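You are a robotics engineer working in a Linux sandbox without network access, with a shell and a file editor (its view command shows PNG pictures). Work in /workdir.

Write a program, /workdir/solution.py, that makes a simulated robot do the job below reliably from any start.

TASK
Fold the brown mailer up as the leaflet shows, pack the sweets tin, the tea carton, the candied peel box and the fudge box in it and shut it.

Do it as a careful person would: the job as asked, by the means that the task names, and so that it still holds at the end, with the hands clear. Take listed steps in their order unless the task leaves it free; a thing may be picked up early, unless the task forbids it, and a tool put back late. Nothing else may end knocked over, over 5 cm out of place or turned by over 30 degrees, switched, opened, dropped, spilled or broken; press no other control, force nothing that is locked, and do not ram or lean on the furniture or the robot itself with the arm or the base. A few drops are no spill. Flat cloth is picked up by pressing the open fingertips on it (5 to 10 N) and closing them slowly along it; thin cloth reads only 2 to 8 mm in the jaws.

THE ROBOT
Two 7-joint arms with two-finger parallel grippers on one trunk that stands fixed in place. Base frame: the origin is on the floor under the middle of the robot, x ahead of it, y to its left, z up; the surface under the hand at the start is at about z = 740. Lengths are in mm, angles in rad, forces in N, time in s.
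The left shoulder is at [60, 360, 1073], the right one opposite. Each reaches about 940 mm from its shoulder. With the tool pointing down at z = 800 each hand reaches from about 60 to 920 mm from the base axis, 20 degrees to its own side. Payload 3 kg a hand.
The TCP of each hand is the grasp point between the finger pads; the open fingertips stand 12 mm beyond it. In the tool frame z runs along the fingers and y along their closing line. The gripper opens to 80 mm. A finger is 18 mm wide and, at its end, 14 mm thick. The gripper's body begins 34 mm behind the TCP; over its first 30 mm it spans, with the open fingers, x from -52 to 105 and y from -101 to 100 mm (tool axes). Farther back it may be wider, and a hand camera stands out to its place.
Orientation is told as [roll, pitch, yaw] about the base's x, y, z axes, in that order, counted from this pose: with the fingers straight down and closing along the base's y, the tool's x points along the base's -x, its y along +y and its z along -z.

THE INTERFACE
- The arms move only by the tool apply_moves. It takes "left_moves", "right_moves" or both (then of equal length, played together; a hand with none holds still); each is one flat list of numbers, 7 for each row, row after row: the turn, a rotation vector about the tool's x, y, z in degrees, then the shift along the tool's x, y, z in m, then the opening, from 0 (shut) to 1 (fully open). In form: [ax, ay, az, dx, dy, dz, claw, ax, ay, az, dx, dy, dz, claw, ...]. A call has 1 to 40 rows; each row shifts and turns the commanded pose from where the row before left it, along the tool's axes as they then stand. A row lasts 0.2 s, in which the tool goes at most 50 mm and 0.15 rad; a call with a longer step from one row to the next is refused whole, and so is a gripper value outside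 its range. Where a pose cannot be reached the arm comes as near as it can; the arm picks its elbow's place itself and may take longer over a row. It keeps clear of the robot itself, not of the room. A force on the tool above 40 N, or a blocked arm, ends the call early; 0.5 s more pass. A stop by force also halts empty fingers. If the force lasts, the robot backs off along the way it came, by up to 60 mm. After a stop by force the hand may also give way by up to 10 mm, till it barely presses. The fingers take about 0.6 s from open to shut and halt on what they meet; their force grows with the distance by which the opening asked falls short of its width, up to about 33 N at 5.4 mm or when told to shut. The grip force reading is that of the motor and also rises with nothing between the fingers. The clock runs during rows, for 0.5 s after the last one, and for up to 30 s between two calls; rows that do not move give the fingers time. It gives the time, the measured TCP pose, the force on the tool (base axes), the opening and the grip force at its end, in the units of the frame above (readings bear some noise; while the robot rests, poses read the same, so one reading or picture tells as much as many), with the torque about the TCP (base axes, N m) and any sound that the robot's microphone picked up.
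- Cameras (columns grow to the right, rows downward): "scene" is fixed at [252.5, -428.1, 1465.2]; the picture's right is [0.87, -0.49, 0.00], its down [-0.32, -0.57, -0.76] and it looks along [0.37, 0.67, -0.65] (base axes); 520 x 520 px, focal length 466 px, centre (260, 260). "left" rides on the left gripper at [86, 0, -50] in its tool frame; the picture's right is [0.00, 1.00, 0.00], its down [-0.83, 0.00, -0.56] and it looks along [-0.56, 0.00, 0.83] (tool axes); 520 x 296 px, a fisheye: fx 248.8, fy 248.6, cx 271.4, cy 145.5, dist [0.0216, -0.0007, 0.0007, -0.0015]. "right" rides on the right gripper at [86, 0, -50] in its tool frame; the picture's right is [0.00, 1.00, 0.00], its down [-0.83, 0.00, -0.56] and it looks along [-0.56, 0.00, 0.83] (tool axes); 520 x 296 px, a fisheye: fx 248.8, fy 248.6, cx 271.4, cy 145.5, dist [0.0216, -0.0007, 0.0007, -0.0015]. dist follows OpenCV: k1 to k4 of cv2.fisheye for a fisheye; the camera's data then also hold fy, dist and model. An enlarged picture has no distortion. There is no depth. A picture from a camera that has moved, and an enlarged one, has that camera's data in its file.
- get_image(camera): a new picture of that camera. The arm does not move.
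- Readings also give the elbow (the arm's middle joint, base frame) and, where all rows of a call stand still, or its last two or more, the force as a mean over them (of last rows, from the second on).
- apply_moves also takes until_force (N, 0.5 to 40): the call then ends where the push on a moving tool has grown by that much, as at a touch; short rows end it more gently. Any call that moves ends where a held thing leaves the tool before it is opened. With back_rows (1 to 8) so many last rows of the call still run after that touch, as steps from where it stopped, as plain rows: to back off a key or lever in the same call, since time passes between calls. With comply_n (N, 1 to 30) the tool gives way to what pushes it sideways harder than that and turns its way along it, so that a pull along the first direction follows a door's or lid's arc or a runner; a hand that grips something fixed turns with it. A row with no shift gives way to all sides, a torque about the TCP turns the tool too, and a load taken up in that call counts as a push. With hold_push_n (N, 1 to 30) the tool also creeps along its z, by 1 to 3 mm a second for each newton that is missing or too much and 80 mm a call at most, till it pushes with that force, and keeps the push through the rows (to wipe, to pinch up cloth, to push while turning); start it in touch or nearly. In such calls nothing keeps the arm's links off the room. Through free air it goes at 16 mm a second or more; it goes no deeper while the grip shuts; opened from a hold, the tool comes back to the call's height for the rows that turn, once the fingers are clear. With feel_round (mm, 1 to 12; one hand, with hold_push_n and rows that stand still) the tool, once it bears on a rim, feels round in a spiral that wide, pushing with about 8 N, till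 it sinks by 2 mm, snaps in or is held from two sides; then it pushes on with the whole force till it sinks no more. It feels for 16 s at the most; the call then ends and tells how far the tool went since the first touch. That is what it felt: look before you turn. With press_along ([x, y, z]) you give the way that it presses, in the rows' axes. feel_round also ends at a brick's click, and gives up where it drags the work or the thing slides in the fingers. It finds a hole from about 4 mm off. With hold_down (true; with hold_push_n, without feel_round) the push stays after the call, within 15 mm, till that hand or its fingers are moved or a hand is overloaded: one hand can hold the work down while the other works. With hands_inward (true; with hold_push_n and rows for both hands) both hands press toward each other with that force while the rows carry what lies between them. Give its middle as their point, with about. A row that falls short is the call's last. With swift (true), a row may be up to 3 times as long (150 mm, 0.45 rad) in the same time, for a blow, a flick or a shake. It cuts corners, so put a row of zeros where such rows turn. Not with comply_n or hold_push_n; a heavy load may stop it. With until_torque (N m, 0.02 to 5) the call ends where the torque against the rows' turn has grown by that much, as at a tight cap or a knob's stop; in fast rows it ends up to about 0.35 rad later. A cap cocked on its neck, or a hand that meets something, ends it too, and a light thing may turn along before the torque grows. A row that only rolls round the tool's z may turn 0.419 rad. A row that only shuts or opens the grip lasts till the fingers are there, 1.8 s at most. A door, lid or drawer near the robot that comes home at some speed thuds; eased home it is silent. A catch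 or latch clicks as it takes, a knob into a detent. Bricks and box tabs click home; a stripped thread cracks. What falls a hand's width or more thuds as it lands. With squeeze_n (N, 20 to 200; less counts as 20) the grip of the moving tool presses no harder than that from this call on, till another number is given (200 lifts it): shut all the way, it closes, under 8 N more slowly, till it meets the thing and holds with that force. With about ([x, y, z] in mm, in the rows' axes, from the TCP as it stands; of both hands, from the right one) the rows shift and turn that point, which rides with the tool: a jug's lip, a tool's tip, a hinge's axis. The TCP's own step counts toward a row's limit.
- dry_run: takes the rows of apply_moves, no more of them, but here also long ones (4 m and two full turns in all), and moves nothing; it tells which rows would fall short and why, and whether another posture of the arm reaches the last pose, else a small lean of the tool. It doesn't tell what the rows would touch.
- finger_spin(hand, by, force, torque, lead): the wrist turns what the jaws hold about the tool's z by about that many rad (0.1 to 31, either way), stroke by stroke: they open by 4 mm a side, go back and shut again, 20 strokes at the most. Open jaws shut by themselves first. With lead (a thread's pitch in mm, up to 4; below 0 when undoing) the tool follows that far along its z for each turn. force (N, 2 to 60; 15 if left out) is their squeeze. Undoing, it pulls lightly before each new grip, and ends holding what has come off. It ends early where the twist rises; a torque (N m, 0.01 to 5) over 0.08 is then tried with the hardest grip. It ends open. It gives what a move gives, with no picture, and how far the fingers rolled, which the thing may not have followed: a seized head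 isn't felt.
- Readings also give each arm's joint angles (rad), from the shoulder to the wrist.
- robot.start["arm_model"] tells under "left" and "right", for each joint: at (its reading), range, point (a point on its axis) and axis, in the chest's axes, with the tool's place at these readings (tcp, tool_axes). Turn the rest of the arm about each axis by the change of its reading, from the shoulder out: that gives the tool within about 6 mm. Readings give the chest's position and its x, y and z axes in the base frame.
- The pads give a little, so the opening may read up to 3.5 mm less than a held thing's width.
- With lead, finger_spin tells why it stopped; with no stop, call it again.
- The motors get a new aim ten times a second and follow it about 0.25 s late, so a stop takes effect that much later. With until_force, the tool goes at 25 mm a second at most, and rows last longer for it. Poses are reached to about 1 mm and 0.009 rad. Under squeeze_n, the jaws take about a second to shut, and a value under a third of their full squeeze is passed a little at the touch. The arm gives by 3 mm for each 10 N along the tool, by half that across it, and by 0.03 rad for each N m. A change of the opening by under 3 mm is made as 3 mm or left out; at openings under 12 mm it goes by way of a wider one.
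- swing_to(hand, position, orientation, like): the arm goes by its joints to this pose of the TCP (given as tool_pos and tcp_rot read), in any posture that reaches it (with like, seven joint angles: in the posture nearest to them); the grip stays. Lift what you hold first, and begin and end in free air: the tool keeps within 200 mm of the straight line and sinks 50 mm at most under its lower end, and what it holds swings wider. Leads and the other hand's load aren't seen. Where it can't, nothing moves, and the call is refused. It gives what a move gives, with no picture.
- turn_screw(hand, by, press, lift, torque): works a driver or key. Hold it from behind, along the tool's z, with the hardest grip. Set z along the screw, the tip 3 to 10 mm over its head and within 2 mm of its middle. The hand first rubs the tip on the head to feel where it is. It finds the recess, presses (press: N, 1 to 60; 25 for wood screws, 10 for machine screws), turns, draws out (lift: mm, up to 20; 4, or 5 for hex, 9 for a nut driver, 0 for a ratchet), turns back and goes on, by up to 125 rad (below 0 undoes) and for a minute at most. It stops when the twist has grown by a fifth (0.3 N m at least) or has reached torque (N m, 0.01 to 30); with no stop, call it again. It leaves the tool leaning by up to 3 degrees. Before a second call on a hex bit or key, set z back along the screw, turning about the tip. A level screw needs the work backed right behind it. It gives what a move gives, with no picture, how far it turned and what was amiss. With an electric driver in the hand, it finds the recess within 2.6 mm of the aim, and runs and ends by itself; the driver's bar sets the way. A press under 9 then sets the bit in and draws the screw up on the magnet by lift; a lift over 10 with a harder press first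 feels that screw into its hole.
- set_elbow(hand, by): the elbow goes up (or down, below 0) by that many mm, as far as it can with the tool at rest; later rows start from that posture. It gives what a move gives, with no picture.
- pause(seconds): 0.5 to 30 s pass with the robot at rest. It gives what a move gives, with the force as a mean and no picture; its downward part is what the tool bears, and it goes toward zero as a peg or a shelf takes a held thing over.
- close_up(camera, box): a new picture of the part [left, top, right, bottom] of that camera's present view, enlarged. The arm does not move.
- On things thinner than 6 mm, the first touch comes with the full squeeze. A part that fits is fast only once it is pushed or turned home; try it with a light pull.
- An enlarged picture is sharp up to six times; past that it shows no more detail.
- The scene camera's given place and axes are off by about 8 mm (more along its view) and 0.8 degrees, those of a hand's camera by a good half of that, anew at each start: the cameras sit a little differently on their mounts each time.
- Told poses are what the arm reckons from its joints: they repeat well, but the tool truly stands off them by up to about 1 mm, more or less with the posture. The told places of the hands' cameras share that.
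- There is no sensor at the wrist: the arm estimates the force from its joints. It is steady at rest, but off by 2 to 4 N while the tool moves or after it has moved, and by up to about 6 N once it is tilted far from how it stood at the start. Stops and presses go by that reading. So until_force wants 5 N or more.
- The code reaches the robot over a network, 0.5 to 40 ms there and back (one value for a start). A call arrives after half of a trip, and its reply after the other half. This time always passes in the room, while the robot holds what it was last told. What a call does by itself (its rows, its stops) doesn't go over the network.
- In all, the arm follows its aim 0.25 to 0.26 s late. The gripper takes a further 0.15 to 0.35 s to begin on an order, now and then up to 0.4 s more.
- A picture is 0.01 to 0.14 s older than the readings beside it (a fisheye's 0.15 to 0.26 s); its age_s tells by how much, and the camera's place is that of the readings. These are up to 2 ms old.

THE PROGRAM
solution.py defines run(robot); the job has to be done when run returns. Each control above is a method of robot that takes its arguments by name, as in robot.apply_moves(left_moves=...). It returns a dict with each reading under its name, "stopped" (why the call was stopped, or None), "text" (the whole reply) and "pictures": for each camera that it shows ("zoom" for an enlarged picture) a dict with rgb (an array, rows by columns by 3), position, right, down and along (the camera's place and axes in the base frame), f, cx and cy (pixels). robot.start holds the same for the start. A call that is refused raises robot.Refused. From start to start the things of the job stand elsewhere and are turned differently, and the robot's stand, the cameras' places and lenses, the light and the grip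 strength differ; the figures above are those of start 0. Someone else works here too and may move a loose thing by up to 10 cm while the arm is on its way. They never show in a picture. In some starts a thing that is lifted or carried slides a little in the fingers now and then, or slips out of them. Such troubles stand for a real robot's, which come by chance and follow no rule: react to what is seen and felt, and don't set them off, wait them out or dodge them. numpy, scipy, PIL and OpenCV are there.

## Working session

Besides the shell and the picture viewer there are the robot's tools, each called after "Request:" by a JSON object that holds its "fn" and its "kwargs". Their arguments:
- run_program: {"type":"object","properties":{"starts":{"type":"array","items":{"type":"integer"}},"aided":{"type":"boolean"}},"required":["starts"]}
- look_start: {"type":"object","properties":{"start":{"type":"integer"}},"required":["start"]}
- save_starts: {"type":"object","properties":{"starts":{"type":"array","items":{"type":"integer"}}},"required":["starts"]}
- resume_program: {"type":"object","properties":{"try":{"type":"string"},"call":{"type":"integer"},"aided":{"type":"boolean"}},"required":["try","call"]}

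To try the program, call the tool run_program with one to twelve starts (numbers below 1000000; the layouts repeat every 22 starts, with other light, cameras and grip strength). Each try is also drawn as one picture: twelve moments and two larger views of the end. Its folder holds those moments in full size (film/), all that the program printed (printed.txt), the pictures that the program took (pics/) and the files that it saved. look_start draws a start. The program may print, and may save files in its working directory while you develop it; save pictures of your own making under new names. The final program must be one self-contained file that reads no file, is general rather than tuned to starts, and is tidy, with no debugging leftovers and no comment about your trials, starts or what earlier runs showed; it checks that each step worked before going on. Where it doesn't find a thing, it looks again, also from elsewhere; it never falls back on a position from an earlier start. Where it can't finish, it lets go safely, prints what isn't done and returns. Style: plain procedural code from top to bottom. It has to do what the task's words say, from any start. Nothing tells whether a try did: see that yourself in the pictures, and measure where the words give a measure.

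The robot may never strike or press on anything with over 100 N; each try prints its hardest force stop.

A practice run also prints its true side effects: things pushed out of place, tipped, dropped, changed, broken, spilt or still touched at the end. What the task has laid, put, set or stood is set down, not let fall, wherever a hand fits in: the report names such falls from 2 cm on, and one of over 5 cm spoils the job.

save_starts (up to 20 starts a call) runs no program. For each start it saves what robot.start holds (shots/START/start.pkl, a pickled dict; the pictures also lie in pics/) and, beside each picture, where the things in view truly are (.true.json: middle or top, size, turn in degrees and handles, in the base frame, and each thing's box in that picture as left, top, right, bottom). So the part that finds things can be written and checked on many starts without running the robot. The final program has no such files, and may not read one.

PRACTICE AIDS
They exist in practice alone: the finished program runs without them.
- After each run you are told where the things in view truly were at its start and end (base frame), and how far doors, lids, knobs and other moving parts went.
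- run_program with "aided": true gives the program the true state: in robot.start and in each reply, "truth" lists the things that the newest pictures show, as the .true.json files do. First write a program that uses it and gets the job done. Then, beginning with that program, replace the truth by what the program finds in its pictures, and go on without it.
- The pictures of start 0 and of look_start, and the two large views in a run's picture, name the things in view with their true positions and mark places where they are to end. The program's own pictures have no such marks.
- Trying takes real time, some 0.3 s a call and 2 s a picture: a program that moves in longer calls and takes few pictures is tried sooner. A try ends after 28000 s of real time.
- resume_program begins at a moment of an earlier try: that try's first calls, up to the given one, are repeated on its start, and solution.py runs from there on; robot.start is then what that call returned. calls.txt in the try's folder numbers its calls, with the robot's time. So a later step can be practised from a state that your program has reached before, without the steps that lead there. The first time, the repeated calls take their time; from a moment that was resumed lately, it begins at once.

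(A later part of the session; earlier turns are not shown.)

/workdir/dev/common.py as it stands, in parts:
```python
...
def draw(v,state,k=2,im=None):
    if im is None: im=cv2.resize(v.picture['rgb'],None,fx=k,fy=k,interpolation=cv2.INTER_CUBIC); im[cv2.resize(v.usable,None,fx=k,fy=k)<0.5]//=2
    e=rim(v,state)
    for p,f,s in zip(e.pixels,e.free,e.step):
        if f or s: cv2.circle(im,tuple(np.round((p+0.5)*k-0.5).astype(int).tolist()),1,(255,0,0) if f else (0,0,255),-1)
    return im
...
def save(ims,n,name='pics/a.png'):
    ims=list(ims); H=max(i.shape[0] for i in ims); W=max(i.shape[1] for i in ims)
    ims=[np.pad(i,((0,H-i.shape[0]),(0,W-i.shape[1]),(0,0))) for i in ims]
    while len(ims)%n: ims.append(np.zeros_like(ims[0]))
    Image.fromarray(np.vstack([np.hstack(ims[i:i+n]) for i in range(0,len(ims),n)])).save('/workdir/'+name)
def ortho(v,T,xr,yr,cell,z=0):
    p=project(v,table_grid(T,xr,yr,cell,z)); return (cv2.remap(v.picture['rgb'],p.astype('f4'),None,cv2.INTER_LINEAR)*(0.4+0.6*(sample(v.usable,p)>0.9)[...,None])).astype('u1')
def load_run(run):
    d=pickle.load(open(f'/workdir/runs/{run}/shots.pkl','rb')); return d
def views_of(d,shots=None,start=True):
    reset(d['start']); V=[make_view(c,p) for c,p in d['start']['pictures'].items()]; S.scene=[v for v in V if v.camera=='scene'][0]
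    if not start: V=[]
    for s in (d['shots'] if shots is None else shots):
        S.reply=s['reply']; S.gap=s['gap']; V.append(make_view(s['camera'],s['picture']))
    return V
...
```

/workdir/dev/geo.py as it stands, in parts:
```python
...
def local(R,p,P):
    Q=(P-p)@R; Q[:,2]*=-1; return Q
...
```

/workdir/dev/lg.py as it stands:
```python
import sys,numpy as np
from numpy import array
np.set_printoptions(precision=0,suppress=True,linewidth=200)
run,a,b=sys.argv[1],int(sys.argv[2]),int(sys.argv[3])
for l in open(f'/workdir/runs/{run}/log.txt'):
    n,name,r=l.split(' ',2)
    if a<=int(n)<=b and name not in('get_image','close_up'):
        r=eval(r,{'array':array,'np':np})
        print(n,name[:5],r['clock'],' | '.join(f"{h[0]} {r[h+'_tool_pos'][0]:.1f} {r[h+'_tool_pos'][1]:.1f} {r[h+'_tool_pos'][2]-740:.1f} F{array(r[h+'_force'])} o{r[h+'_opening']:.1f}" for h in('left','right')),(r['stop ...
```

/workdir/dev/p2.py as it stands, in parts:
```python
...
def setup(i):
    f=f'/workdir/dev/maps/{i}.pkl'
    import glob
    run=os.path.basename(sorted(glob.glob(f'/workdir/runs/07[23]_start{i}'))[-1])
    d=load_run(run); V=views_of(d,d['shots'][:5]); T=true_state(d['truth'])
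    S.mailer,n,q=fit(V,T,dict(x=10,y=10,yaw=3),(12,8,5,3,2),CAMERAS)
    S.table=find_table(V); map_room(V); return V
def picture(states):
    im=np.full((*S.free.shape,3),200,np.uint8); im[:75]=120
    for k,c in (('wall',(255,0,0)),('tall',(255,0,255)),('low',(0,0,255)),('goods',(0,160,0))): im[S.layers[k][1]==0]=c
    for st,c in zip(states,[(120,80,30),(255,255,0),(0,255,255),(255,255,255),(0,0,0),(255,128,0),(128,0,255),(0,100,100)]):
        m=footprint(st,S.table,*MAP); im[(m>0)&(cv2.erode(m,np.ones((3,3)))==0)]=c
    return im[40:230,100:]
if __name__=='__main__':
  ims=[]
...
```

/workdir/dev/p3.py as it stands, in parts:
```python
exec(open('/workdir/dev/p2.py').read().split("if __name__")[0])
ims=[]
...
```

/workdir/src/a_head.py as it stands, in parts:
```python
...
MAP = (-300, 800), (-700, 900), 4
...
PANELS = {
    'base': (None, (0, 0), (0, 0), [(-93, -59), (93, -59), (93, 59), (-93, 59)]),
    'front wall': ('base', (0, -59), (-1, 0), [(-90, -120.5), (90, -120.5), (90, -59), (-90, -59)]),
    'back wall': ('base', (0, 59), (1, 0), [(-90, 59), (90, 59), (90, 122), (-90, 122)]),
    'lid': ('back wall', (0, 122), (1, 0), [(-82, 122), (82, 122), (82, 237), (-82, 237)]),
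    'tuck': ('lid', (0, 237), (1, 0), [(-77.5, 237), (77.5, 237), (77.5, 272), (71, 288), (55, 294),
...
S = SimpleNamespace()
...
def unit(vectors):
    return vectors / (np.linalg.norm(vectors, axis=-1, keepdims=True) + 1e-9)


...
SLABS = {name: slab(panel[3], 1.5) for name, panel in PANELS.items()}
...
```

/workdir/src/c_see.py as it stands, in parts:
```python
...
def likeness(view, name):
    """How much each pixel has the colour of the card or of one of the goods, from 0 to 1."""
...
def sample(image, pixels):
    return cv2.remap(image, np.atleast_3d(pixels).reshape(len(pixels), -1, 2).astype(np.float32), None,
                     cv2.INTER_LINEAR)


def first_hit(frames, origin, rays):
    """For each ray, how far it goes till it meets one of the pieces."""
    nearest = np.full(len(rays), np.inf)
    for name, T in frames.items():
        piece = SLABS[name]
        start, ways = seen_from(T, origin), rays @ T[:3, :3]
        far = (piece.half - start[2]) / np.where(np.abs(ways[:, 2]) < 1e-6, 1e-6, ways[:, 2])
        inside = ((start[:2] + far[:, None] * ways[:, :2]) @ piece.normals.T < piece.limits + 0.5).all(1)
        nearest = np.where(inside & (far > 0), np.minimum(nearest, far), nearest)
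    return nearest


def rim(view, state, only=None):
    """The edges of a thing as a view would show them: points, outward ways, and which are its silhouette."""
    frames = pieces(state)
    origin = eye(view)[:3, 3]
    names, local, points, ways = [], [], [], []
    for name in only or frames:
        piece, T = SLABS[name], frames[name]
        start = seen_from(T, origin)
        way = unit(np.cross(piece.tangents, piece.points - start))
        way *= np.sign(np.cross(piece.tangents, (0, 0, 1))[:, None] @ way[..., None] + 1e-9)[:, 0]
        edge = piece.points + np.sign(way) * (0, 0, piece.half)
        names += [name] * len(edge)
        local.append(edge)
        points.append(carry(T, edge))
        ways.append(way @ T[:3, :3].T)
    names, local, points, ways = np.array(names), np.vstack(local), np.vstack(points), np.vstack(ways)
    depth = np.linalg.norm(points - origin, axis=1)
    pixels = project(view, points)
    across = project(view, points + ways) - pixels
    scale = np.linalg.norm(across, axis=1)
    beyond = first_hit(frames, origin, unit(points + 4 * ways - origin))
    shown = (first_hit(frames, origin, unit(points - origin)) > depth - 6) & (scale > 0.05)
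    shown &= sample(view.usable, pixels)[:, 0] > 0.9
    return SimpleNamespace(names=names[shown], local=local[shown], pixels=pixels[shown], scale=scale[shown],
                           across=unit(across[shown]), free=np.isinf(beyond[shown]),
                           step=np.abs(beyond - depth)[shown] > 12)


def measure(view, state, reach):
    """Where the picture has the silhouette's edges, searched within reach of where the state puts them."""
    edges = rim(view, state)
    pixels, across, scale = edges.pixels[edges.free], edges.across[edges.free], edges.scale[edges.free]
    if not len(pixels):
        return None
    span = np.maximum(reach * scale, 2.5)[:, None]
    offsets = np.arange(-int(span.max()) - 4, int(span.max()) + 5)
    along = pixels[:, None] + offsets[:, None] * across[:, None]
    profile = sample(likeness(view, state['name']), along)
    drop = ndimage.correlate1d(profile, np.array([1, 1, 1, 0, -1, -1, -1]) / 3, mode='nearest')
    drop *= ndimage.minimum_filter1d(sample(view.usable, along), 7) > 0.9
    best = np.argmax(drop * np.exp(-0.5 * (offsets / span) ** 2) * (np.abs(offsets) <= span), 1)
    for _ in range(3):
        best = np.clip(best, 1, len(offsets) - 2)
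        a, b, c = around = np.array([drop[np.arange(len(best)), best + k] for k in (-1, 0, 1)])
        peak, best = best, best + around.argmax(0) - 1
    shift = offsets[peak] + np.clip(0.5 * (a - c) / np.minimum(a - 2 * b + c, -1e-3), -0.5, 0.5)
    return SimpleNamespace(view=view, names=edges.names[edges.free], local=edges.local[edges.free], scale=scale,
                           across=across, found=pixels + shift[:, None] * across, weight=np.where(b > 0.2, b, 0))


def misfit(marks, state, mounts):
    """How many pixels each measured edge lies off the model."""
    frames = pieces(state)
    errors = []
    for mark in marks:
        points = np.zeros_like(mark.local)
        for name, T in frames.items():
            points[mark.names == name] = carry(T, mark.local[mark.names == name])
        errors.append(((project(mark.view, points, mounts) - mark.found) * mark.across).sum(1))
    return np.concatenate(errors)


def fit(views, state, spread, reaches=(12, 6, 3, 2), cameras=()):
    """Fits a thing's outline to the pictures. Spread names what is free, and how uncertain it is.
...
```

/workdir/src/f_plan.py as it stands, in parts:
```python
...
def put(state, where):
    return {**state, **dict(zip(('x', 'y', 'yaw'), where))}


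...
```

View /workdir/pics/a.png

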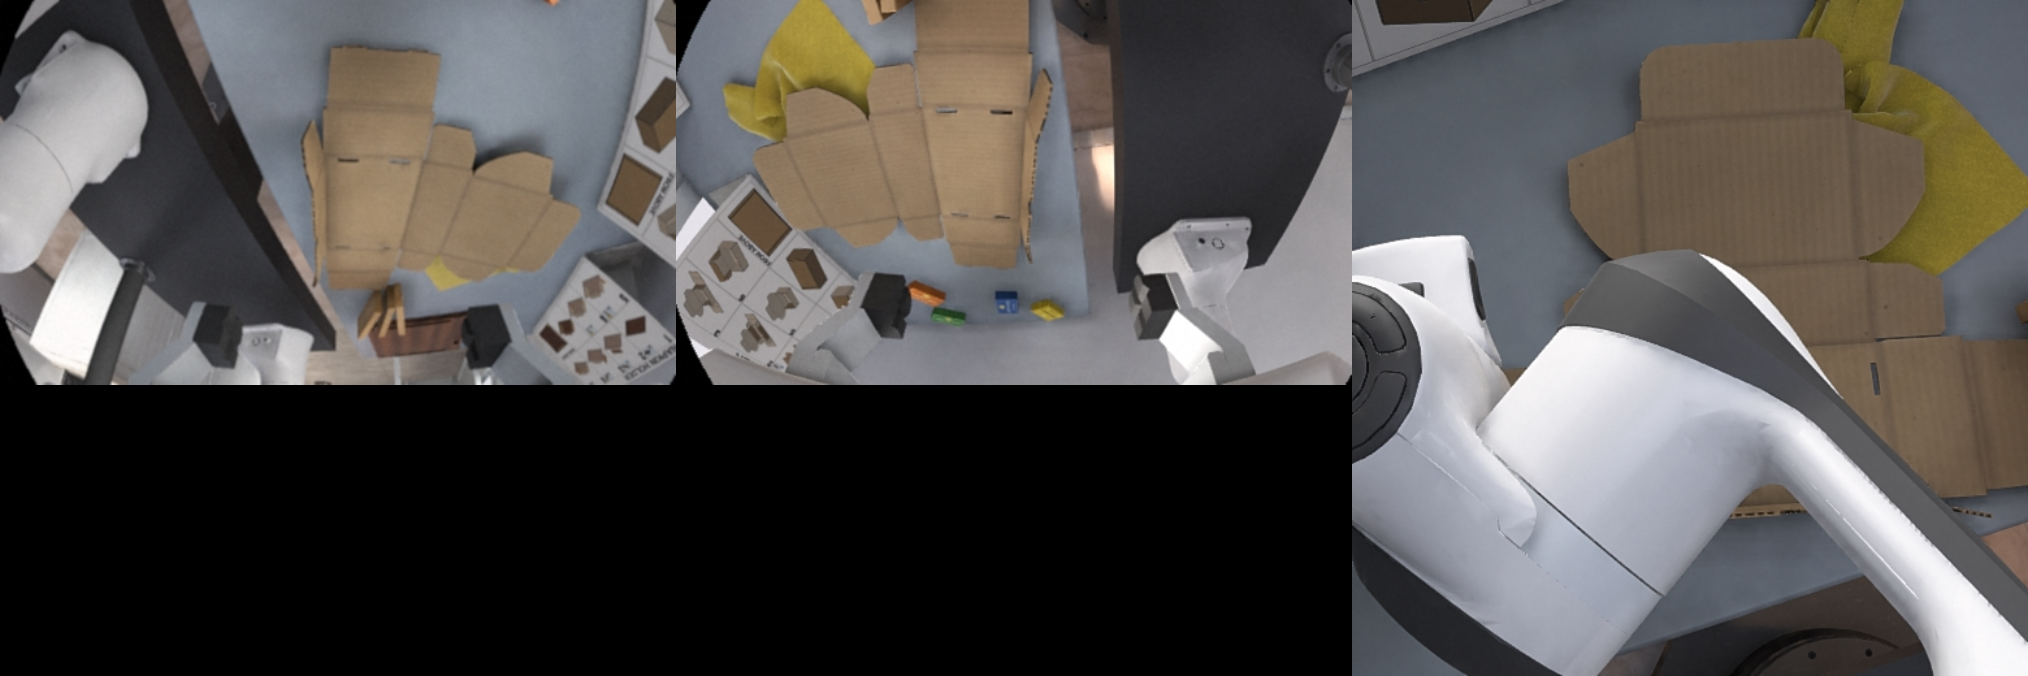

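```bash
cd /workdir; cat > dev/v8.py <<'E'
exec(open('/workdir/dev/common.py').read())
d=load_run('073_start13'); sh=[s for s in d['shots'] if s['n'] in (99,100,133,134,152,153)]
V=views_of(d,sh,False)
save([cv2.resize(v.picture['rgb'],None,fx=1.3,fy=1.3) for v in V],2)
E
python3 dev/v8.py; cat runs/073_start13/printed.txt | head -60; python3 dev/lg.py 073_start13 100 135; ls runs/073_start13 runs/073_start13/film
```

```text
[11 t=12] survey (443.0,171.0,-153.0)  tilt 0 clicks 0
   shove {'left': ('notch', -1, 1), 'right': ('notch', 1, 1)} 15 15 2.6
   shove {'left': ('notch', -1, -1), 'right': ('notch', 1, 1)} 15 15 1.6
[29 t=53] raising the front wall (325.0,205.0,-97.0)  tilt 0 clicks 0
   shove {'left': ('notch', -1, 1), 'right': ('notch', 1, 1)} 3 3 0.0
   NOTE 36 apply_moves ['stopped in row 6 (right hand): the force on the tool passed its limit at 40 N (the readings are from after the stop); the commanded pose is now the me']
While raising the front wall: stopped in row 6 (right hand): the force on the tool passed its limit at 40 N (the readings are from after the stop).
[48 t=83] raising the front wall (326.0,203.0,-97.0)  tilt 0 clicks 0
   shove {'left': ('notch', -1, 1), 'right': ('notch', 1, 1)} 3 3 0.0
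[66 t=108] raising the front wall (313.0,192.0,-92.0)  tilt 0 clicks 0
   NOTE 77 apply_moves ['stopped in row 24 (right hand): the force on the tool passed its limit at 46 N (the readings are from after the stop); the commanded pose is now the m']
While raising the front wall: stopped in row 24 (right hand): the force on the tool passed its limit at 46 N (the readings are from after the stop).
[88 t=151] raising the front wall (340.0,195.0,-91.0) fw=80 lfe=-14 rfe=-14 tilt 0 clicks 0
[101 t=171] raising the back wall (340.0,135.0,-107.0) fw=80 lfe=-14 rfe=-14 tilt 0 clicks 0
[135 t=244] raising the back wall (337.0,137.0,-106.0) bw=138 fw=80 lfe=-14 rfe=-13 tilt 0 clicks 0
While raising the back wall: the right fingers stand 9.9 mm apart.
[154 t=274] raising the back wall (317.0,109.0,-101.0) bw=33 l=6 fw=80 lfe=-13 rfe=-12 tilt 0 clicks 0
While raising the back wall: the right fingers stand 0.0 mm apart.
[174 t=305] raising the back wall (349.0,105.0,-104.0) bw=14 l=3 fw=81 lfe=-14 rfe=-14 tilt 1 clicks 0
GAVE UP raising the back wall did not work
real 833 cpu 21 clock 304.6 began 00:58:06
102 swing 174.1 l 488.1 150.5 97.1 F[1. 3. 0.] o79.6 | r 356.0 -27.8 201.3 F[-1.  0. -1.] o79.5  
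103 apply 175.3 l 487.7 151.3 22.3 F[1. 2. 1.] o79.6 | r 355.8 -27.7 201.3 F[-0. -0. -1.] o79.5  
104 apply 176.6 l 487.4 151.3 16.9 F[-1.  3. 15.] o79.5 | r 355.8 -27.7 201.4 F[-0.  0. -1.] o79.5  
105 swing 178.8 l 487.4 151.3 16.9 F[-0.  2. 13.] o79.5 | r 259.4 74.5 117.9 F[-1. -0. -0.] o79.5  
106 apply 180.2 l 487.5 151.3 16.9 F[-1.  3. 14.] o79.5 | r 259.3 74.4 118.0 F[-1. -0. -0.] o49.5  
107 apply 181.3 l 487.5 151.3 16.9 F[-2.  3. 18.] o79.5 | r 266.4 96.1 56.8 F[0. 1. 1.] o49.5  
108 apply 183.1 l 487.5 151.3 16.9 F[-0.  3. 14.] o79.5 | r 266.2 95.8 56.8 F[-0.  1. -1.] o2.9  
109 apply 186.0 l 487.8 151.3 17.1 F[-0.  2. 15.] o79.5 | r 353.9 69.0 142.3 F[-4.  2. -3.] o2.9  
110 pause 189.5 l 487.8 151.3 17.1 F[ 0.  2. 14.] o79.5 | r 354.2 68.9 142.3 F[-4.  1. -2.] o2.9  
111 apply 192.7 l 487.8 151.5 17.0 F[-0.  3. 14.] o79.5 | r 266.4 95.6 57.3 F[-2. -1.  2.] o2.9  
112 apply 194.8 l 487.8 151.6 17.0 F[ 0.  3. 13.] o79.6 | r 259.2 74.7 117.5 F[-1. -1.  1.] o45.1  
113 apply 196.1 l 487.8 151.7 17.0 F[ 0.  3. 12.] o79.6 | r 259.9 74.5 197.9 F[-2.  0.  0.] o45.1  
114 swing 197.4 l 487.8 151.7 17.0 F[-0.  2. 13.] o79.6 | r 281.2 -56.9 94.9 F[-0.  0. -0.] o45.1  
115 apply 198.7 l 487.8 151.7 17.0 F[ 0.  1. 13.] o79.6 | r 281.5 -56.1 95.1 F[-1.  0. -0.] o80.0  
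116 apply 199.9 l 487.8 151.7 17.0 F[-0.  1. 13.] o79.6 | r 281.1 -56.0 20.5 F[ 0. -0.  0.] o80.0  
117 apply 201.2 l 487.8 151.7 17.0 F[ 0.  1. 12.] o79.6 | r 281.3 -56.1 15.0 F[-3. -3. 16.] o79.8  
118 apply 203.5 l 473.2 161.4 126.6 F[ 1.  1. -1.] o79.6 | r 281.3 -56.1 15.0 F[-3. -3. 17.] o79.8  
119 swing 207.8 l 634.7 76.3 121.4 F[ 0.  1. -0.] o79.6 | r 281.4 -56.0 15.0 F[-3. -2. 16.] o79.8  
120 apply 209.6 l 634.3 76.2 121.8 F[ 0.  1. -0.] o0.0 | r 281.4 -56.0 15.0 F[-3. -3. 16.] o79.8  
121 apply 210.9 l 646.3 72.6 16.7 F[-0.  1.  1.] o0.0 | r 281.4 -56.0 15.0 F[-4. -3. 17.] o79.8  
122 apply 217.3 l 473.6 125.5 219.5 F[ 2. -0. -1.] o0.0 | r 281.2 -55.7 15.0 F[-4. -2. 16.] o79.8  
123 apply 221.2 l 360.3 160.4 68.3 F[0. 1. 1.] o0.0 | r 281.3 -55.6 15.0 F[-4. -2. 16.] o79.6  
124 apply 222.2 l 356.2 161.4 65.4 F[ 4. -0.  3.] o0.0 | r 281.3 -55.6 15.0 F[-4. -2. 16.] o79.8  
125 pause 226.7 l 355.4 161.7 64.6 F[ 4. -0.  2.] o0.0 | r 281.3 -55.7 15.0 F[-4. -2. 16.] o79.8  
126 apply 230.0 l 481.8 123.3 221.2 F[-0.  1. -0.] o0.0 | r 281.4 -55.4 15.0 F[-4. -1. 16.] o79.6  
127 apply 231.2 l 481.6 123.1 301.3 F[ 0.  1. -1.] o0.0 | r 281.4 -55.4 15.0 F[-4. -2. 15.] o79.6  
128 apply 232.3 l 481.5 123.4 301.3 F[ 0.  1. -1.] o0.0 | r 281.3 -56.3 94.4 F[ 1. -0. -0.] o80.0  
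129 swing 236.7 l 424.2 341.5 201.3 F[2. 0. 1.] o0.0 | r 281.6 -56.5 94.7 F[-0.  1.  0.] o80.0  
130 apply 238.4 l 424.3 341.4 201.3 F[2. 1. 1.] o80.0 | r 281.6 -56.6 94.7 F[-0.  0.  0.] o80.0  
131 swing 242.7 l 424.4 341.4 201.3 F[1. 1. 0.] o80.0 | r 294.4 -83.2 201.7 F[-1. -0. -1.] o80.0  
132 pause 243.8 l 424.3 341.4 201.3 F[1. 1. 0.] o80.0 | r 294.4 -83.2 201.6 F[-2. -0. -0.] o80.0  
runs/073_start13:
calls.txt
film
film.png
log.txt
pics
printed.txt
shots.pkl
solution.py

runs/073_start13/film:
00_0s.png
01_19s.png
02_41s.png
03_63s.png
04_82s.png
05_101s.png
06_130s.png
07_158s.png
08_186s.png
09_221s.png
10_267s.png
11_305s.png
```

View /workdir/pics/a.png

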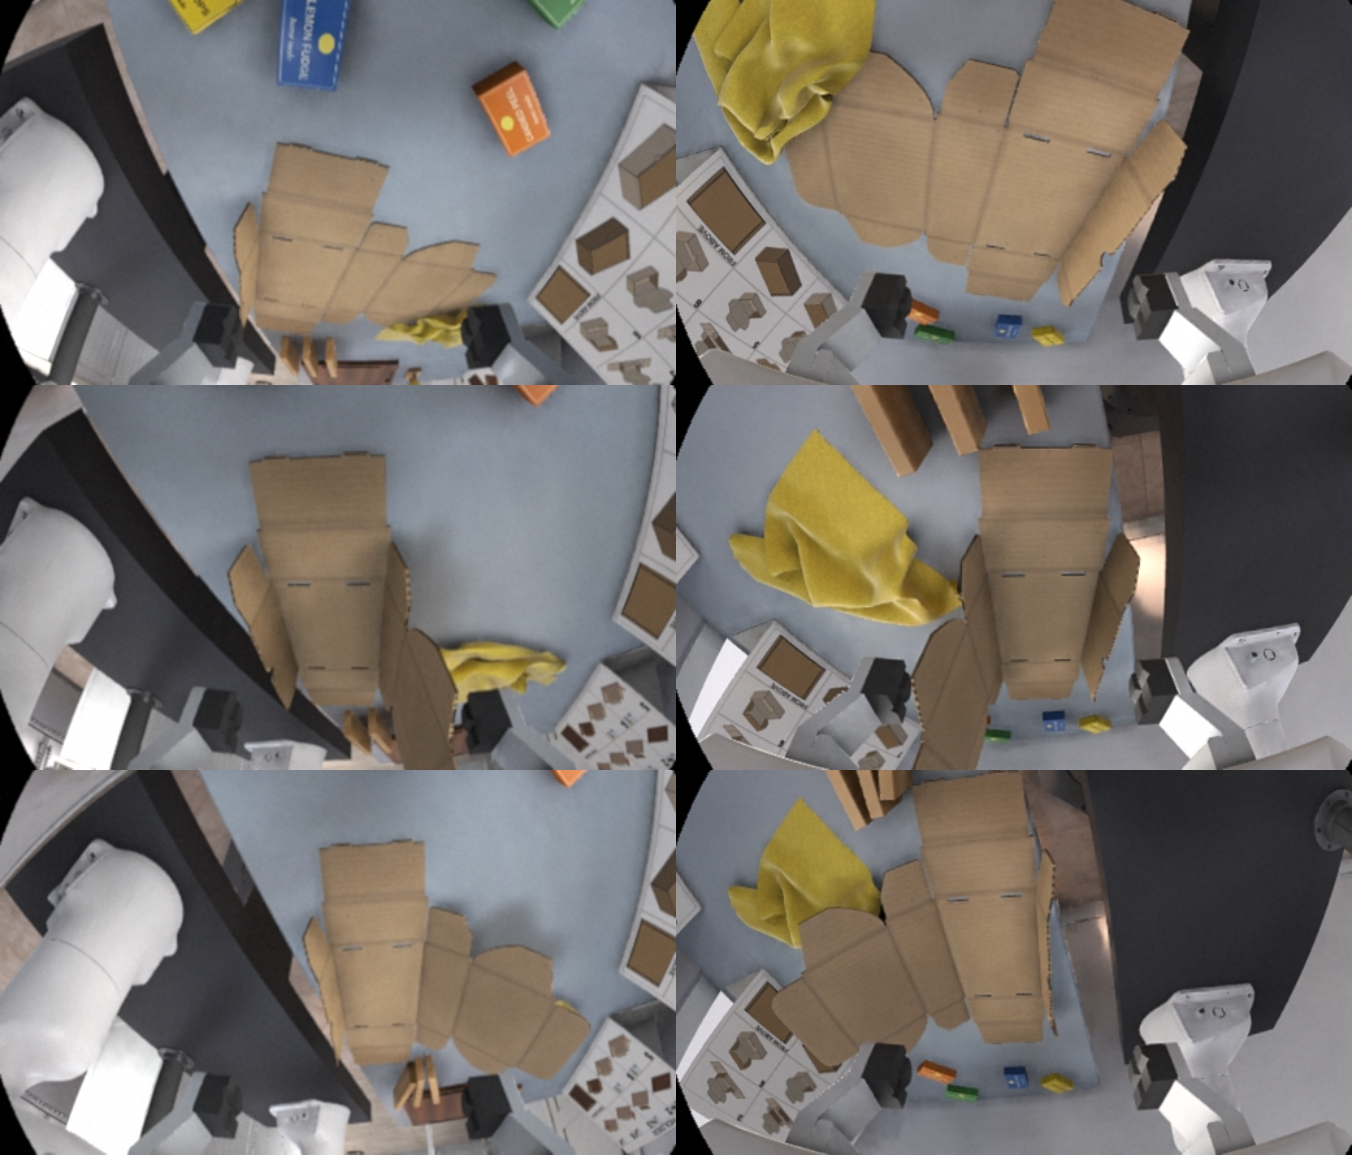

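```bash
cd /workdir; python3 - <<'E'
import re
p='src/c_see.py'; s=open(p).read()
old=s[s.index('def measure(view'):s.index('def misfit(')]
new='''def measure(view, state, reach):
    """Where the picture has a thing's edges, searched within reach of where the state puts them.

    Against the room an edge is told by the colour, and against the thing itself by the brightness.
    """
    edges = rim(view, state)
    if not len(edges.pixels):
        return None
    span = np.maximum(reach * edges.scale, 2)[:, None]
    offsets = np.arange(-int(span.max()) - 4, int(span.max()) + 5)
    along = edges.pixels[:, None] + offsets[:, None] * edges.across[:, None]
    like = sample(likeness(view, state['name']), along)
    fade, shade = (ndimage.correlate1d(profile, np.array([1, 1, 1, 0, -1, -1, -1]) / 3, mode='nearest')
                   for profile in (like, sample(view.light, along)))
    drop = np.where(edges.free[:, None], fade, np.minimum(2.5 * np.abs(shade), 0.6) * (np.abs(fade) < 0.4) * like)
    drop *= ndimage.minimum_filter1d(sample(view.usable, along), 7) > 0.9
    best = np.argmax(drop * np.exp(-0.5 * (offsets / span) ** 2) * (np.abs(offsets) <= span), 1)
    for _ in range(3):
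        best = np.clip(best, 1, len(offsets) - 2)
        a, b, c = around = np.array([drop[np.arange(len(best)), best + k] for k in (-1, 0, 1)])
        peak, best = best, best + around.argmax(0) - 1
    shift = offsets[peak] + np.clip(0.5 * (a - c) / np.minimum(a - 2 * b + c, -1e-3), -0.5, 0.5)
    return SimpleNamespace(**vars(edges), view=view, found=edges.pixels + shift[:, None] * edges.across,
                           weight=np.where(b > 0.2, b, 0), near=np.exp(-0.5 * (shift / span[:, 0]) ** 2))


def support(views, state, reach=2.5):
    """How far the pictures bear a state out: edges that are found count for it, missing ones against it."""
    marks = [mark for mark in (measure(view, state, reach) for view in views) if mark]
    return sum((np.minimum(1, 2 * mark.weight) * mark.near - np.where(mark.free, 0.5, 0.3)).sum() for mark in marks)


'''
s=s.replace(old,new)
old=s[s.index("    beyond = first_hit(frames"):s.index('def measure(view')]
new='''    beyond = first_hit(frames, origin, unit(points + 4 * ways - origin))
    shown = (first_hit(frames, origin, unit(points - origin)) > depth - 6) & (beyond > depth + 12) & (scale > 0.05)
    shown &= sample(view.usable, pixels)[:, 0] > 0.9
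    return SimpleNamespace(names=names[shown], local=local[shown], pixels=pixels[shown], scale=scale[shown],
                           across=unit(across[shown]), free=np.isinf(beyond[shown]))


'''
s=s.replace(old,new)
s=s.replace("def rim(view, state, only=None):","def rim(view, state):").replace("for name in only or frames:\n        piece, T = SLABS[name], frames[name]","for name, T in frames.items():\n        piece = SLABS[name]")
s=s.replace('''"""The edges of a thing as a view would show them: points, outward ways, and which are its silhouette."""''','''"""The edges of a thing as a view would show them: points, outward ways, and which lie against the room."""''')
open(p,'w').write(s)
p='dev/common.py'; s=open(p).read()
s=s.replace("for p,f,s in zip(e.pixels,e.free,e.step):\n        if f or s: cv2","for p,f in zip(e.pixels,e.free):\n        cv2")
open(p,'w').write(s)
E
cat > dev/v9.py <<'E'
exec(open('/workdir/dev/common.py').read())
import matplotlib; matplotlib.use('Agg')
E
python3 -c "import matplotlib" ; cat > dev/v9.py <<'E'
exec(open('/workdir/dev/common.py').read())
def short(st):
    return f"({st['x']:.1f},{st['y']:.1f},{st['yaw']:.1f}) " + ' '.join(f"{''.join(w[0] for w in k.split())}={v:.0f}" for k, v in st.items() if k in PANELS and abs(v) > 1.5)
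d=load_run('073_start13'); sh=[s for s in d['shots'] if s['n'] in (133,134,135)]
V=views_of(d,sh,False); S.mounts=sh[0]['mounts']
st={**sh[0]['mailer']}
print(short(st))
for k,r in (('back wall',range(0,141,5)),('front wall',range(0,141,5)),('left front ear',range(-50,141,6)),('right back ear',range(-50,141,6)),('left wing',range(-30,141,6)),('tuck',range(-30,141,6))):
    t0=time.time(); sc=np.array([support(V,{**st,k:a},4) for a in r]); st[k]=r[sc.argmax()]
    print(k,st[k],np.round(sc-sc.max()).astype(int),round(time.time()-t0,1))
    if k=='back wall':
        st,n,q=fit(V,st,dict(x=5,y=5,yaw=2,**{'back wall':5,'front wall':5,'lid':5,'tuck':5}),(6,3,2)); print(short(st),n,q)
save([draw(v,st) for v in V[:2]],2)
E
python3 dev/v9.py
```

```text
(340.0,135.0,-107.0) fw=80 lfe=-14 rfe=-14
back wall 80 [-158 -150 -149 -147 -145 -142 -130 -118 -118 -107  -94  -81  -70  -62  -59  -26    0  -54  -49  -15 -143 -116 -180 -199 -208 -186 -210 -199 -195] 0.3
(337.0,136.6,-105.7) fw=80 lfe=-14 rfe=-14 bw=77 2460 0.5622857142857143
front wall 80 [-170 -175 -177 -177 -176 -175 -174 -169 -163 -159 -154 -152 -143 -126  -93  -33    0  -67 -134 -168 -181 -181 -194 -225 -249 -261 -261 -256 -246] 0.3
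left front ear -14 [-37 -36 -32 -25 -20  -6   0 -22 -35 -39 -43 -42 -44 -53 -58 -60 -59 -59 -59 -59 -60 -59 -59 -59 -59 -59 -58 -58 -56 -54 -53 -52] 0.3
right back ear -2 [-49 -47 -44 -43 -42 -43 -40 -22   0  -9 -26 -31 -39 -42 -44 -45 -46 -46 -47 -49 -51 -51 -52 -52 -53 -53 -51 -55 -52 -54 -58 -59] 0.3
left wing 0 [ -2  -1  -3  -3  -2   0  -2  -5 -16 -14 -12  -9  -5  -2  -5  -9 -10  -9  -9  -9  -9  -9 -10  -9  -8  -9  -6  -4  -3] 0.3
tuck 0 [-35 -33 -31 -30 -15   0 -18 -33 -34 -35 -53 -57 -58 -58 -59 -58 -54 -52 -53 -53 -54 -53 -54 -53 -52 -52 -53 -53 -55] 0.3Traceback (most recent call last):
  File "<string>", line 1, in <module>
    import matplotlib
ModuleNotFoundError: No module named 'matplotlib'
```

View /workdir/pics/a.png

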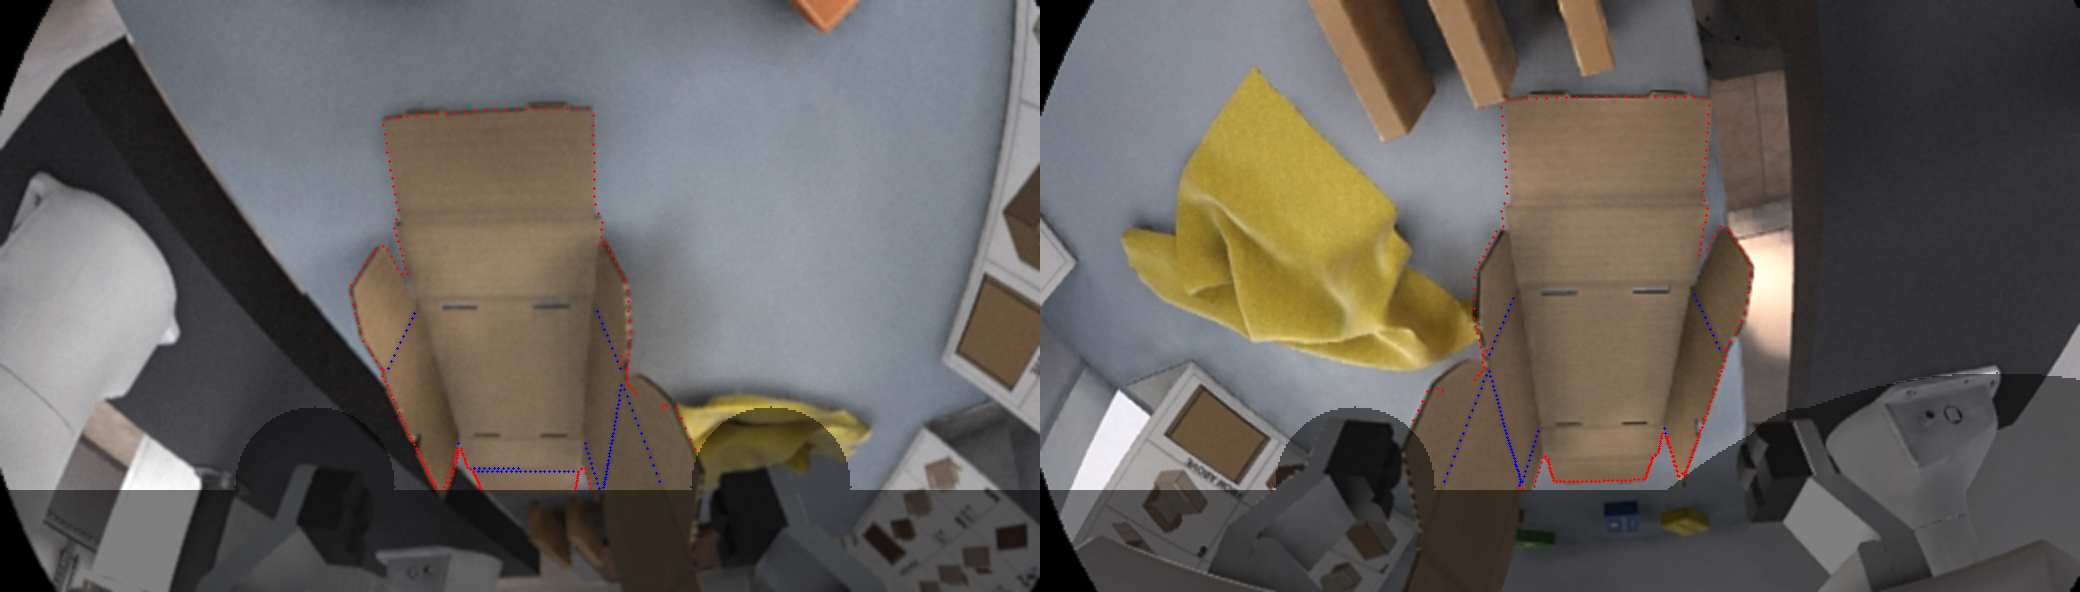

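```bash
cd /workdir; python3 - <<'E'
p='src/c_see.py'; s=open(p).read()
old=s[s.index("    beyond = first_hit(frames"):s.index("    shown &= sample(view.usable, pixels)[:, 0]")]
new='''    ahead, beside, beyond = (first_hit(frames, origin, unit(points + out * ways - origin)) for out in (0, 2, 4))
    shown = (ahead > depth - 6) & (2 * beside > np.where(np.isinf(beyond), beside, beyond) + depth + 12) | False
'''
new='''    ahead, beside, beyond = (first_hit(frames, origin, unit(points + out * ways - origin)) for out in (0, 2, 4))
    free = beyond > 9000
    shown = (ahead > depth - 6) & (free | (2 * beside - beyond > depth + 12)) & (scale > 0.05)
'''
s=s.replace(old,new).replace("free=np.isinf(beyond[shown]))","free=free[shown])").replace("nearest = np.full(len(rays), np.inf)","nearest = np.full(len(rays), 9999.0)")
open(p,'w').write(s)
E
python3 dev/v9.py | cut -c1-200 | head -3
cat > dev/v10.py <<'E'
exec(open('/workdir/dev/p2.py').read().split("if __name__")[0])
V=setup(13)
print(S.mailer)
ims=[cv2.resize(picture([S.mailer,put(S.mailer,(340,195,-91)),put(S.mailer,(340,135,-107))]),None,fx=3,fy=3,interpolation=cv2.INTER_NEAREST)]
ims+=[cv2.resize(ortho(v,S.table,*MAP)[40:230,100:],None,fx=3,fy=3) for v in (V[4],V[6],V[7])]
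save(ims,2)
E
python3 dev/v10.py
```

```text
(340.0,135.0,-107.0) fw=80 lfe=-14 rfe=-14
back wall 80 [-184 -176 -175 -172 -170 -167 -156 -145 -140 -126 -113 -102  -91  -74  -65  -28    0  -39  -51  -40 -169 -141 -193 -187 -198 -188 -214 -216 -219] 0.4
(337.0,136.6,-105.7) fw=80 lfe=-14 rfe=-14 bw=77 2320 0.6987951807228916
{'name': 'mailer', 'x': np.float64(362.77857598369604), 'y': np.float64(103.44984375590577), 'yaw': np.float64(-105.0608187428844)}
```

View /workdir/pics/a.png

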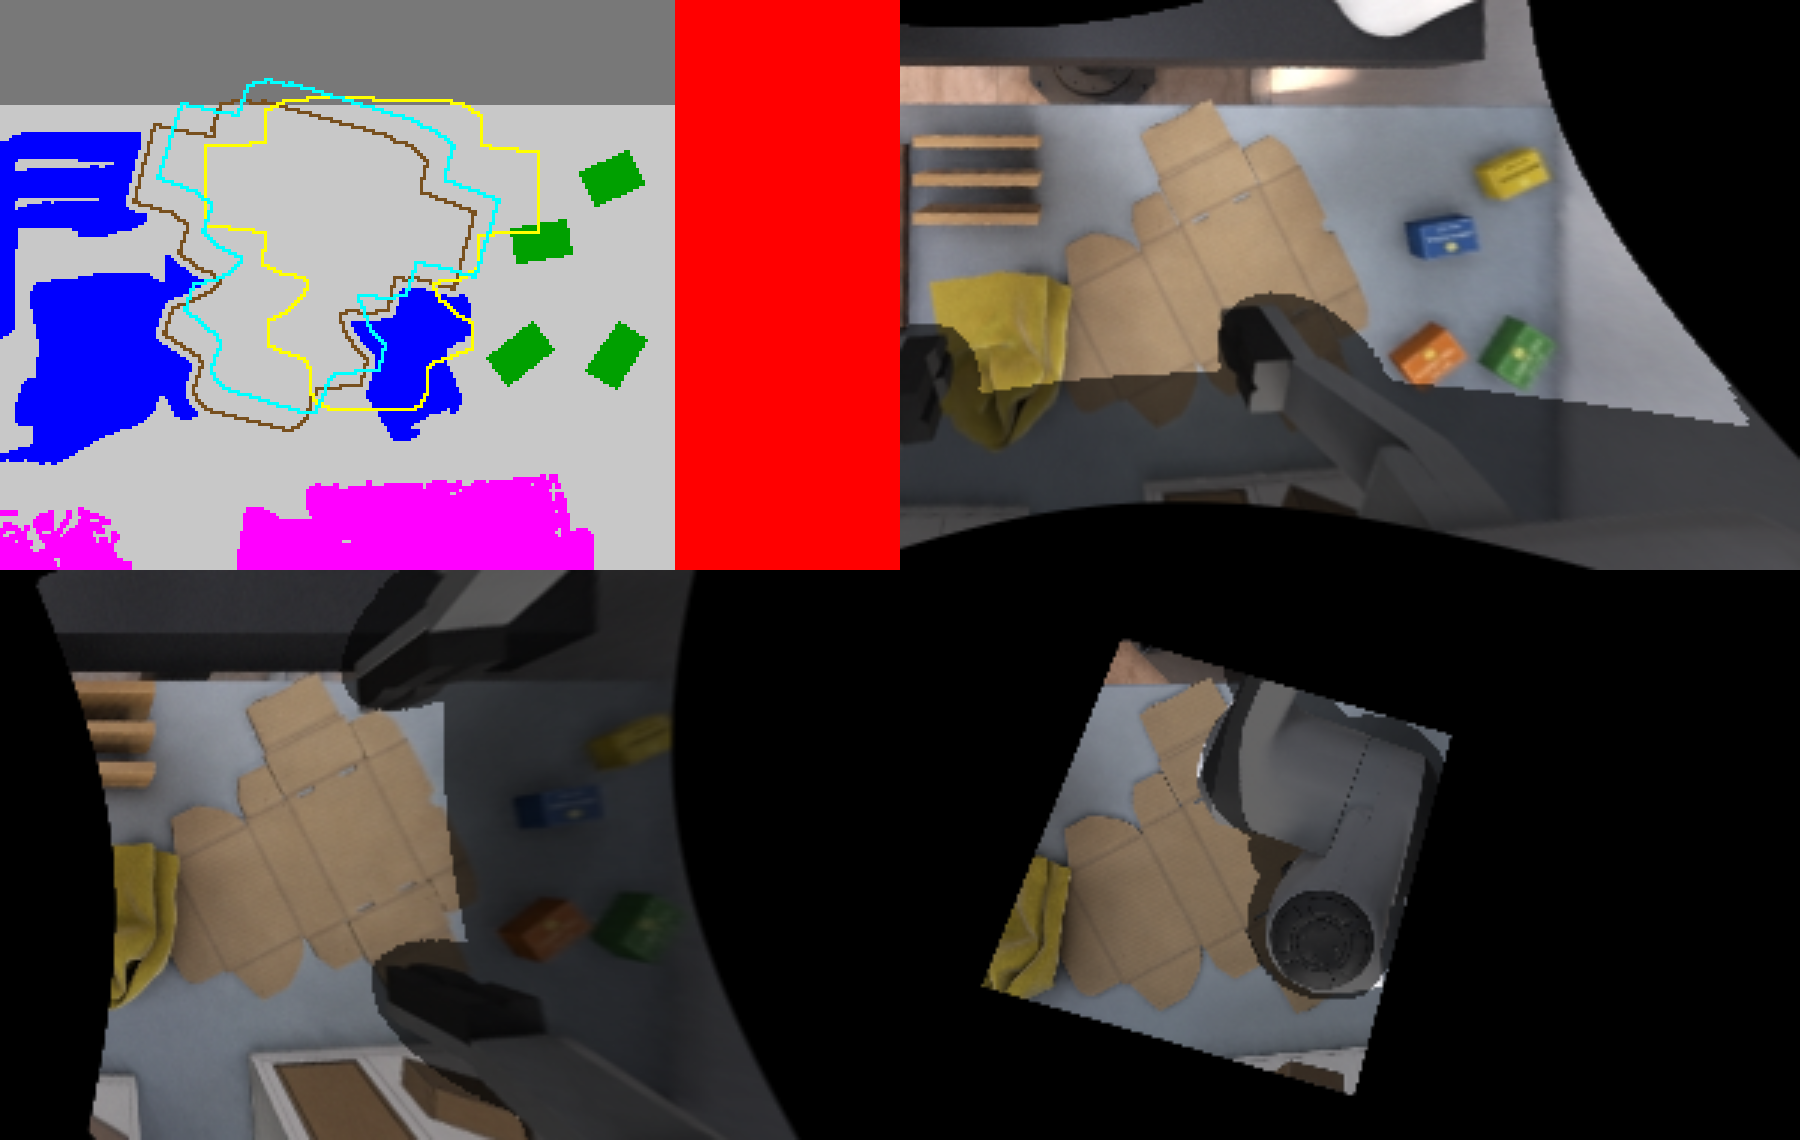

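```bash
cd /workdir; cat dev/f8.py; grep -l "drag_out" runs/*/solution.py; for r in $(grep -l "drag_out" runs/*/solution.py | head -3); do cat $(dirname $r)/printed.txt | cut -c1-220 | head -30; done; cat dev/items.py | head -30
```

```text
exec(open('/workdir/dev/f6.py').read().split('def main')[0])
def drag_out(name,h='left'):
    t=truth(name); L,w,hh=ITEMS[name]; a=(t['yaw']+90)%180-90; c=t['centre']
    I=T_of(rz(a),[c[0]+2.5,c[1],740])
    def P(u,z,roll,dy=0,pad=40):
        """pad of the +x finger at u,z"""
        R=ry(roll)@rx(20)@rz(90)@R0
        return T_of(np.eye(3),[0,dy,0])@I@T_of(R,np.array([u,0,z])-pad*ry(roll)[:,0]-12*R[:,2])
    path=[P(L/2+6,70,10),P(L/2+6,10,10),P(L/2-2,10,10),P(L/2-0.5,10,0)]
    stage(h,path+[P(L/2,12,0,-70)])
    move(**{h:path[:1]},claw=80); refresh()
    move(**{h:path[1:2]},step=20); st('side')
    move(**{h:path[2:]},step=8); st('straddle')
    move(**{h:[path[-1]]*2},claw=0); st('grip')
    move(**{h:[P(L/2-0.5,12,0),P(L/2-0.5,12,0,-70),P(L/2-0.5,10.5,0,-70)]},step=20); st('out')
    move(**{h:[G.cmd[h]]*2},claw=80)
    move(**{h:[up(h,70)]},step=30); refresh(); print(truth(name))
def main(robot):
    refresh(); trueB(); st('start'); G.tr=G.r['truth']
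    pack('fudge box',2); snap(0,0,30,80)
    drag_out('tea carton')
    pack('tea carton',3); snap(0,0,30,80)
runs/066_start4/solution.py
[start] t=361.3 |l [-199.9  -10.   109.9] F[0 3 0] o50.6/0 |r [219.3 -59.9 220.3] F[-1 -1  0] o30.4/0 lwt=80 low=90 lfe=90 liw=100 rwt=80 fw=89 tf=1 M[-0.  0.  1.] -91/0
  swing left cost 0.3 cpu 0.3 t 3.3 dq 0.05 err [-0.   0.7 -0.3] 
[787.0, 437.0, 750.0] 155.0 [787.0, 437.0, 750.0] 155.0
[grip] t=368.5 |l [-305.2  277.     9.5] F[ 0  2 -1] o43.5/25 |r [219.8 -59.9 220.3] F[0 0 0] o30.4/0 rwt=80 row=90 riw=99 tf=1 fw=89 M[-0.  0.  1.] -91/0
[over] t=374.1 |l [33.6  3.7 95.3] F[ 0  3 -1] o43.5/24 |r [219.7 -60.  220.3] F[-1 -1  0] o30.4/0 rwt=80 riw=99 row=90 bw=89 fw=89 tf=1 lwt=80 liw=100 M[-0.  0.  1.] -91/0
[low] t=376.1 |l [33.2  3.2 38.4] F[2 1 2] o43.5/25 |r [219.7 -60.  220.3] F[-2 -1 -1] o30.4/0 riw=99 rwt=80 row=90 bw=89 fw=89 liw=100 lwt=80 low=90 M[-0.  0.  1.] -91/0
[open] t=378.0 |l [33.2  3.2 38.6] F[ 2  2 -1] o49.3/0 |r [219.7 -59.9 220.3] F[-2 -1 -1] o30.4/0 riw=99 rwt=80 row=90 bw=89 fw=89 liw=100 lwt=80 low=90 M[-0.  0.  1.] -91/0
fudge box (array([36. ,  2.6, 32. ]), np.float64(270.0), 0)
[out] t=380.7 |l [-199.8  -10.3  110. ] F[1 3 0] o49.3/0 |r [219.9 -59.7 220.2] F[ 0 -1  0] o30.4/0 lwt=80 low=90 lfe=90 liw=100 rwt=80 fw=89 tf=1 M[-0.  0.  1.] -91/0
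  swing left cost 0.1 cpu 0.1 t 3.1 dq 0.00 err [-0.1  0.2 -0.6] 
[side] t=386.0 |l [-369.   151.7   17.2] F[0 2 0] o80.0/0 |r [219.7 -59.8 220.3] F[-1 -1  0] o30.4/0 rwt=80 row=90 riw=99 tf=1 l=-1 llw=-1 M[-0.  0.  1.] -91/0
[straddle] t=387.1 |l [-366.3  145.3   10.1] F[0 2 1] o80.0/0 |r [219.8 -59.6 220.3] F[-1 -1  0] o30.4/0 rwt=80 row=90 riw=99 tf=1 l=-1 llw=-1 M[-0.  0.  1.] -91/0
[grip] t=388.9 |l [-367.2  145.3   10.1] F[-1  2  0] o74.2/25 |r [219.7 -59.7 220.3] F[-1 -1  1] o30.4/0 rwt=80 row=90 riw=99 tf=1 l=-1 llw=-1 M[-0.  0.  1.] -91/0
[out] t=390.6 |l [-297.1  147.2   10.4] F[-1  2  0] o74.2/25 |r [219.8 -59.8 220.3] F[-1 -1  0] o30.4/0 rwt=80 tf=1 row=90 riw=99 llw=1 M[31.2 -9.5  1. ] -94/0
{'name': 'tea carton', 'centre': [656.0, 432.0, 750.0], 'size': [76.0, 46.0, 20.0], 'yaw': -172.0, 'tilt': 0, 'foot_top_z': [740.0, 760.0]}
  swing left cost 0.4 cpu 0.3 t 7.9 dq 0.06 err [-0.1 -0.1  0.1] 
[656.0, 432.0, 750.0] -172.0 [656.0, 432.0, 750.0] -172.0
[grip] t=404.2 |l [-297.5  145.8    9.9] F[0 1 1] o44.8/24 |r [219.7 -59.7 220.3] F[ 0 -2  0] o30.4/0 rwt=80 tf=1 row=90 riw=99 l=1 llw=1 M[31.2 -9.5  1. ] -94/0
[over] t=411.7 |l [-32.4   3.1  95.1] F[0 2 0] o44.8/25 |r [219.6 -59.7 220.2] F[-2  1  0] o30.4/0 lwt=80 llw=1 liw=100 low=90 l=1 lfe=90 bw=89 fw=89 tf=1 rwt=80 M[31.2 -9.5  1. ] -94/0
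STOPPED stopped in row 2 (left hand): the force on the tool passed its limit at 40 N (the readings are from after the stop); the commanded pose is now the measured one ['stopped in row 2 (left hand): the force on the too
[fail] t=412.8 |l [-33.1   3.1  63.7] F[0 0 5] o44.8/24 |r [219.7 -59.7 220.3] F[-1  0  0] o30.4/0 lwt=94 liw=86 low=90 lfe=90 llw=1 bw=89 fw=89 rwt=80 riw=99 M[27.2 -8.5  1. ] -93/0
aborted
import json,glob,numpy as np
for i in range(20):
    T={}; rack=[]
    for f in glob.glob(f'shots/{i}/pics/*.true.json'):
        d=json.load(open(f)); d=d if isinstance(d,list) else d.get('things',d)
        for t in d:
            T[t['name']]=t
            if t['name']=='holder side': rack.append(t['centre'])
    wall=np.mean([r[1] for r in rack])+787 if rack else np.nan
    edge=min(r[0] for r in rack)-47 if rack else np.nan
    s=f'{i:2d} edge {edge:.0f} wall {wall:.0f} '
    for n in ('sweets tin','tea carton','candied peel box','fudge box'):
        t=T.get(n)
        s+= f"| {n[:3]} {t['centre'][0]:.0f},{t['centre'][1]:.0f} a{(t['yaw']+90)%180-90:4.0f} dw{wall-t['centre'][1]:4.0f} " if t else f'| {n[:3]} unseen '
    print(s)
```

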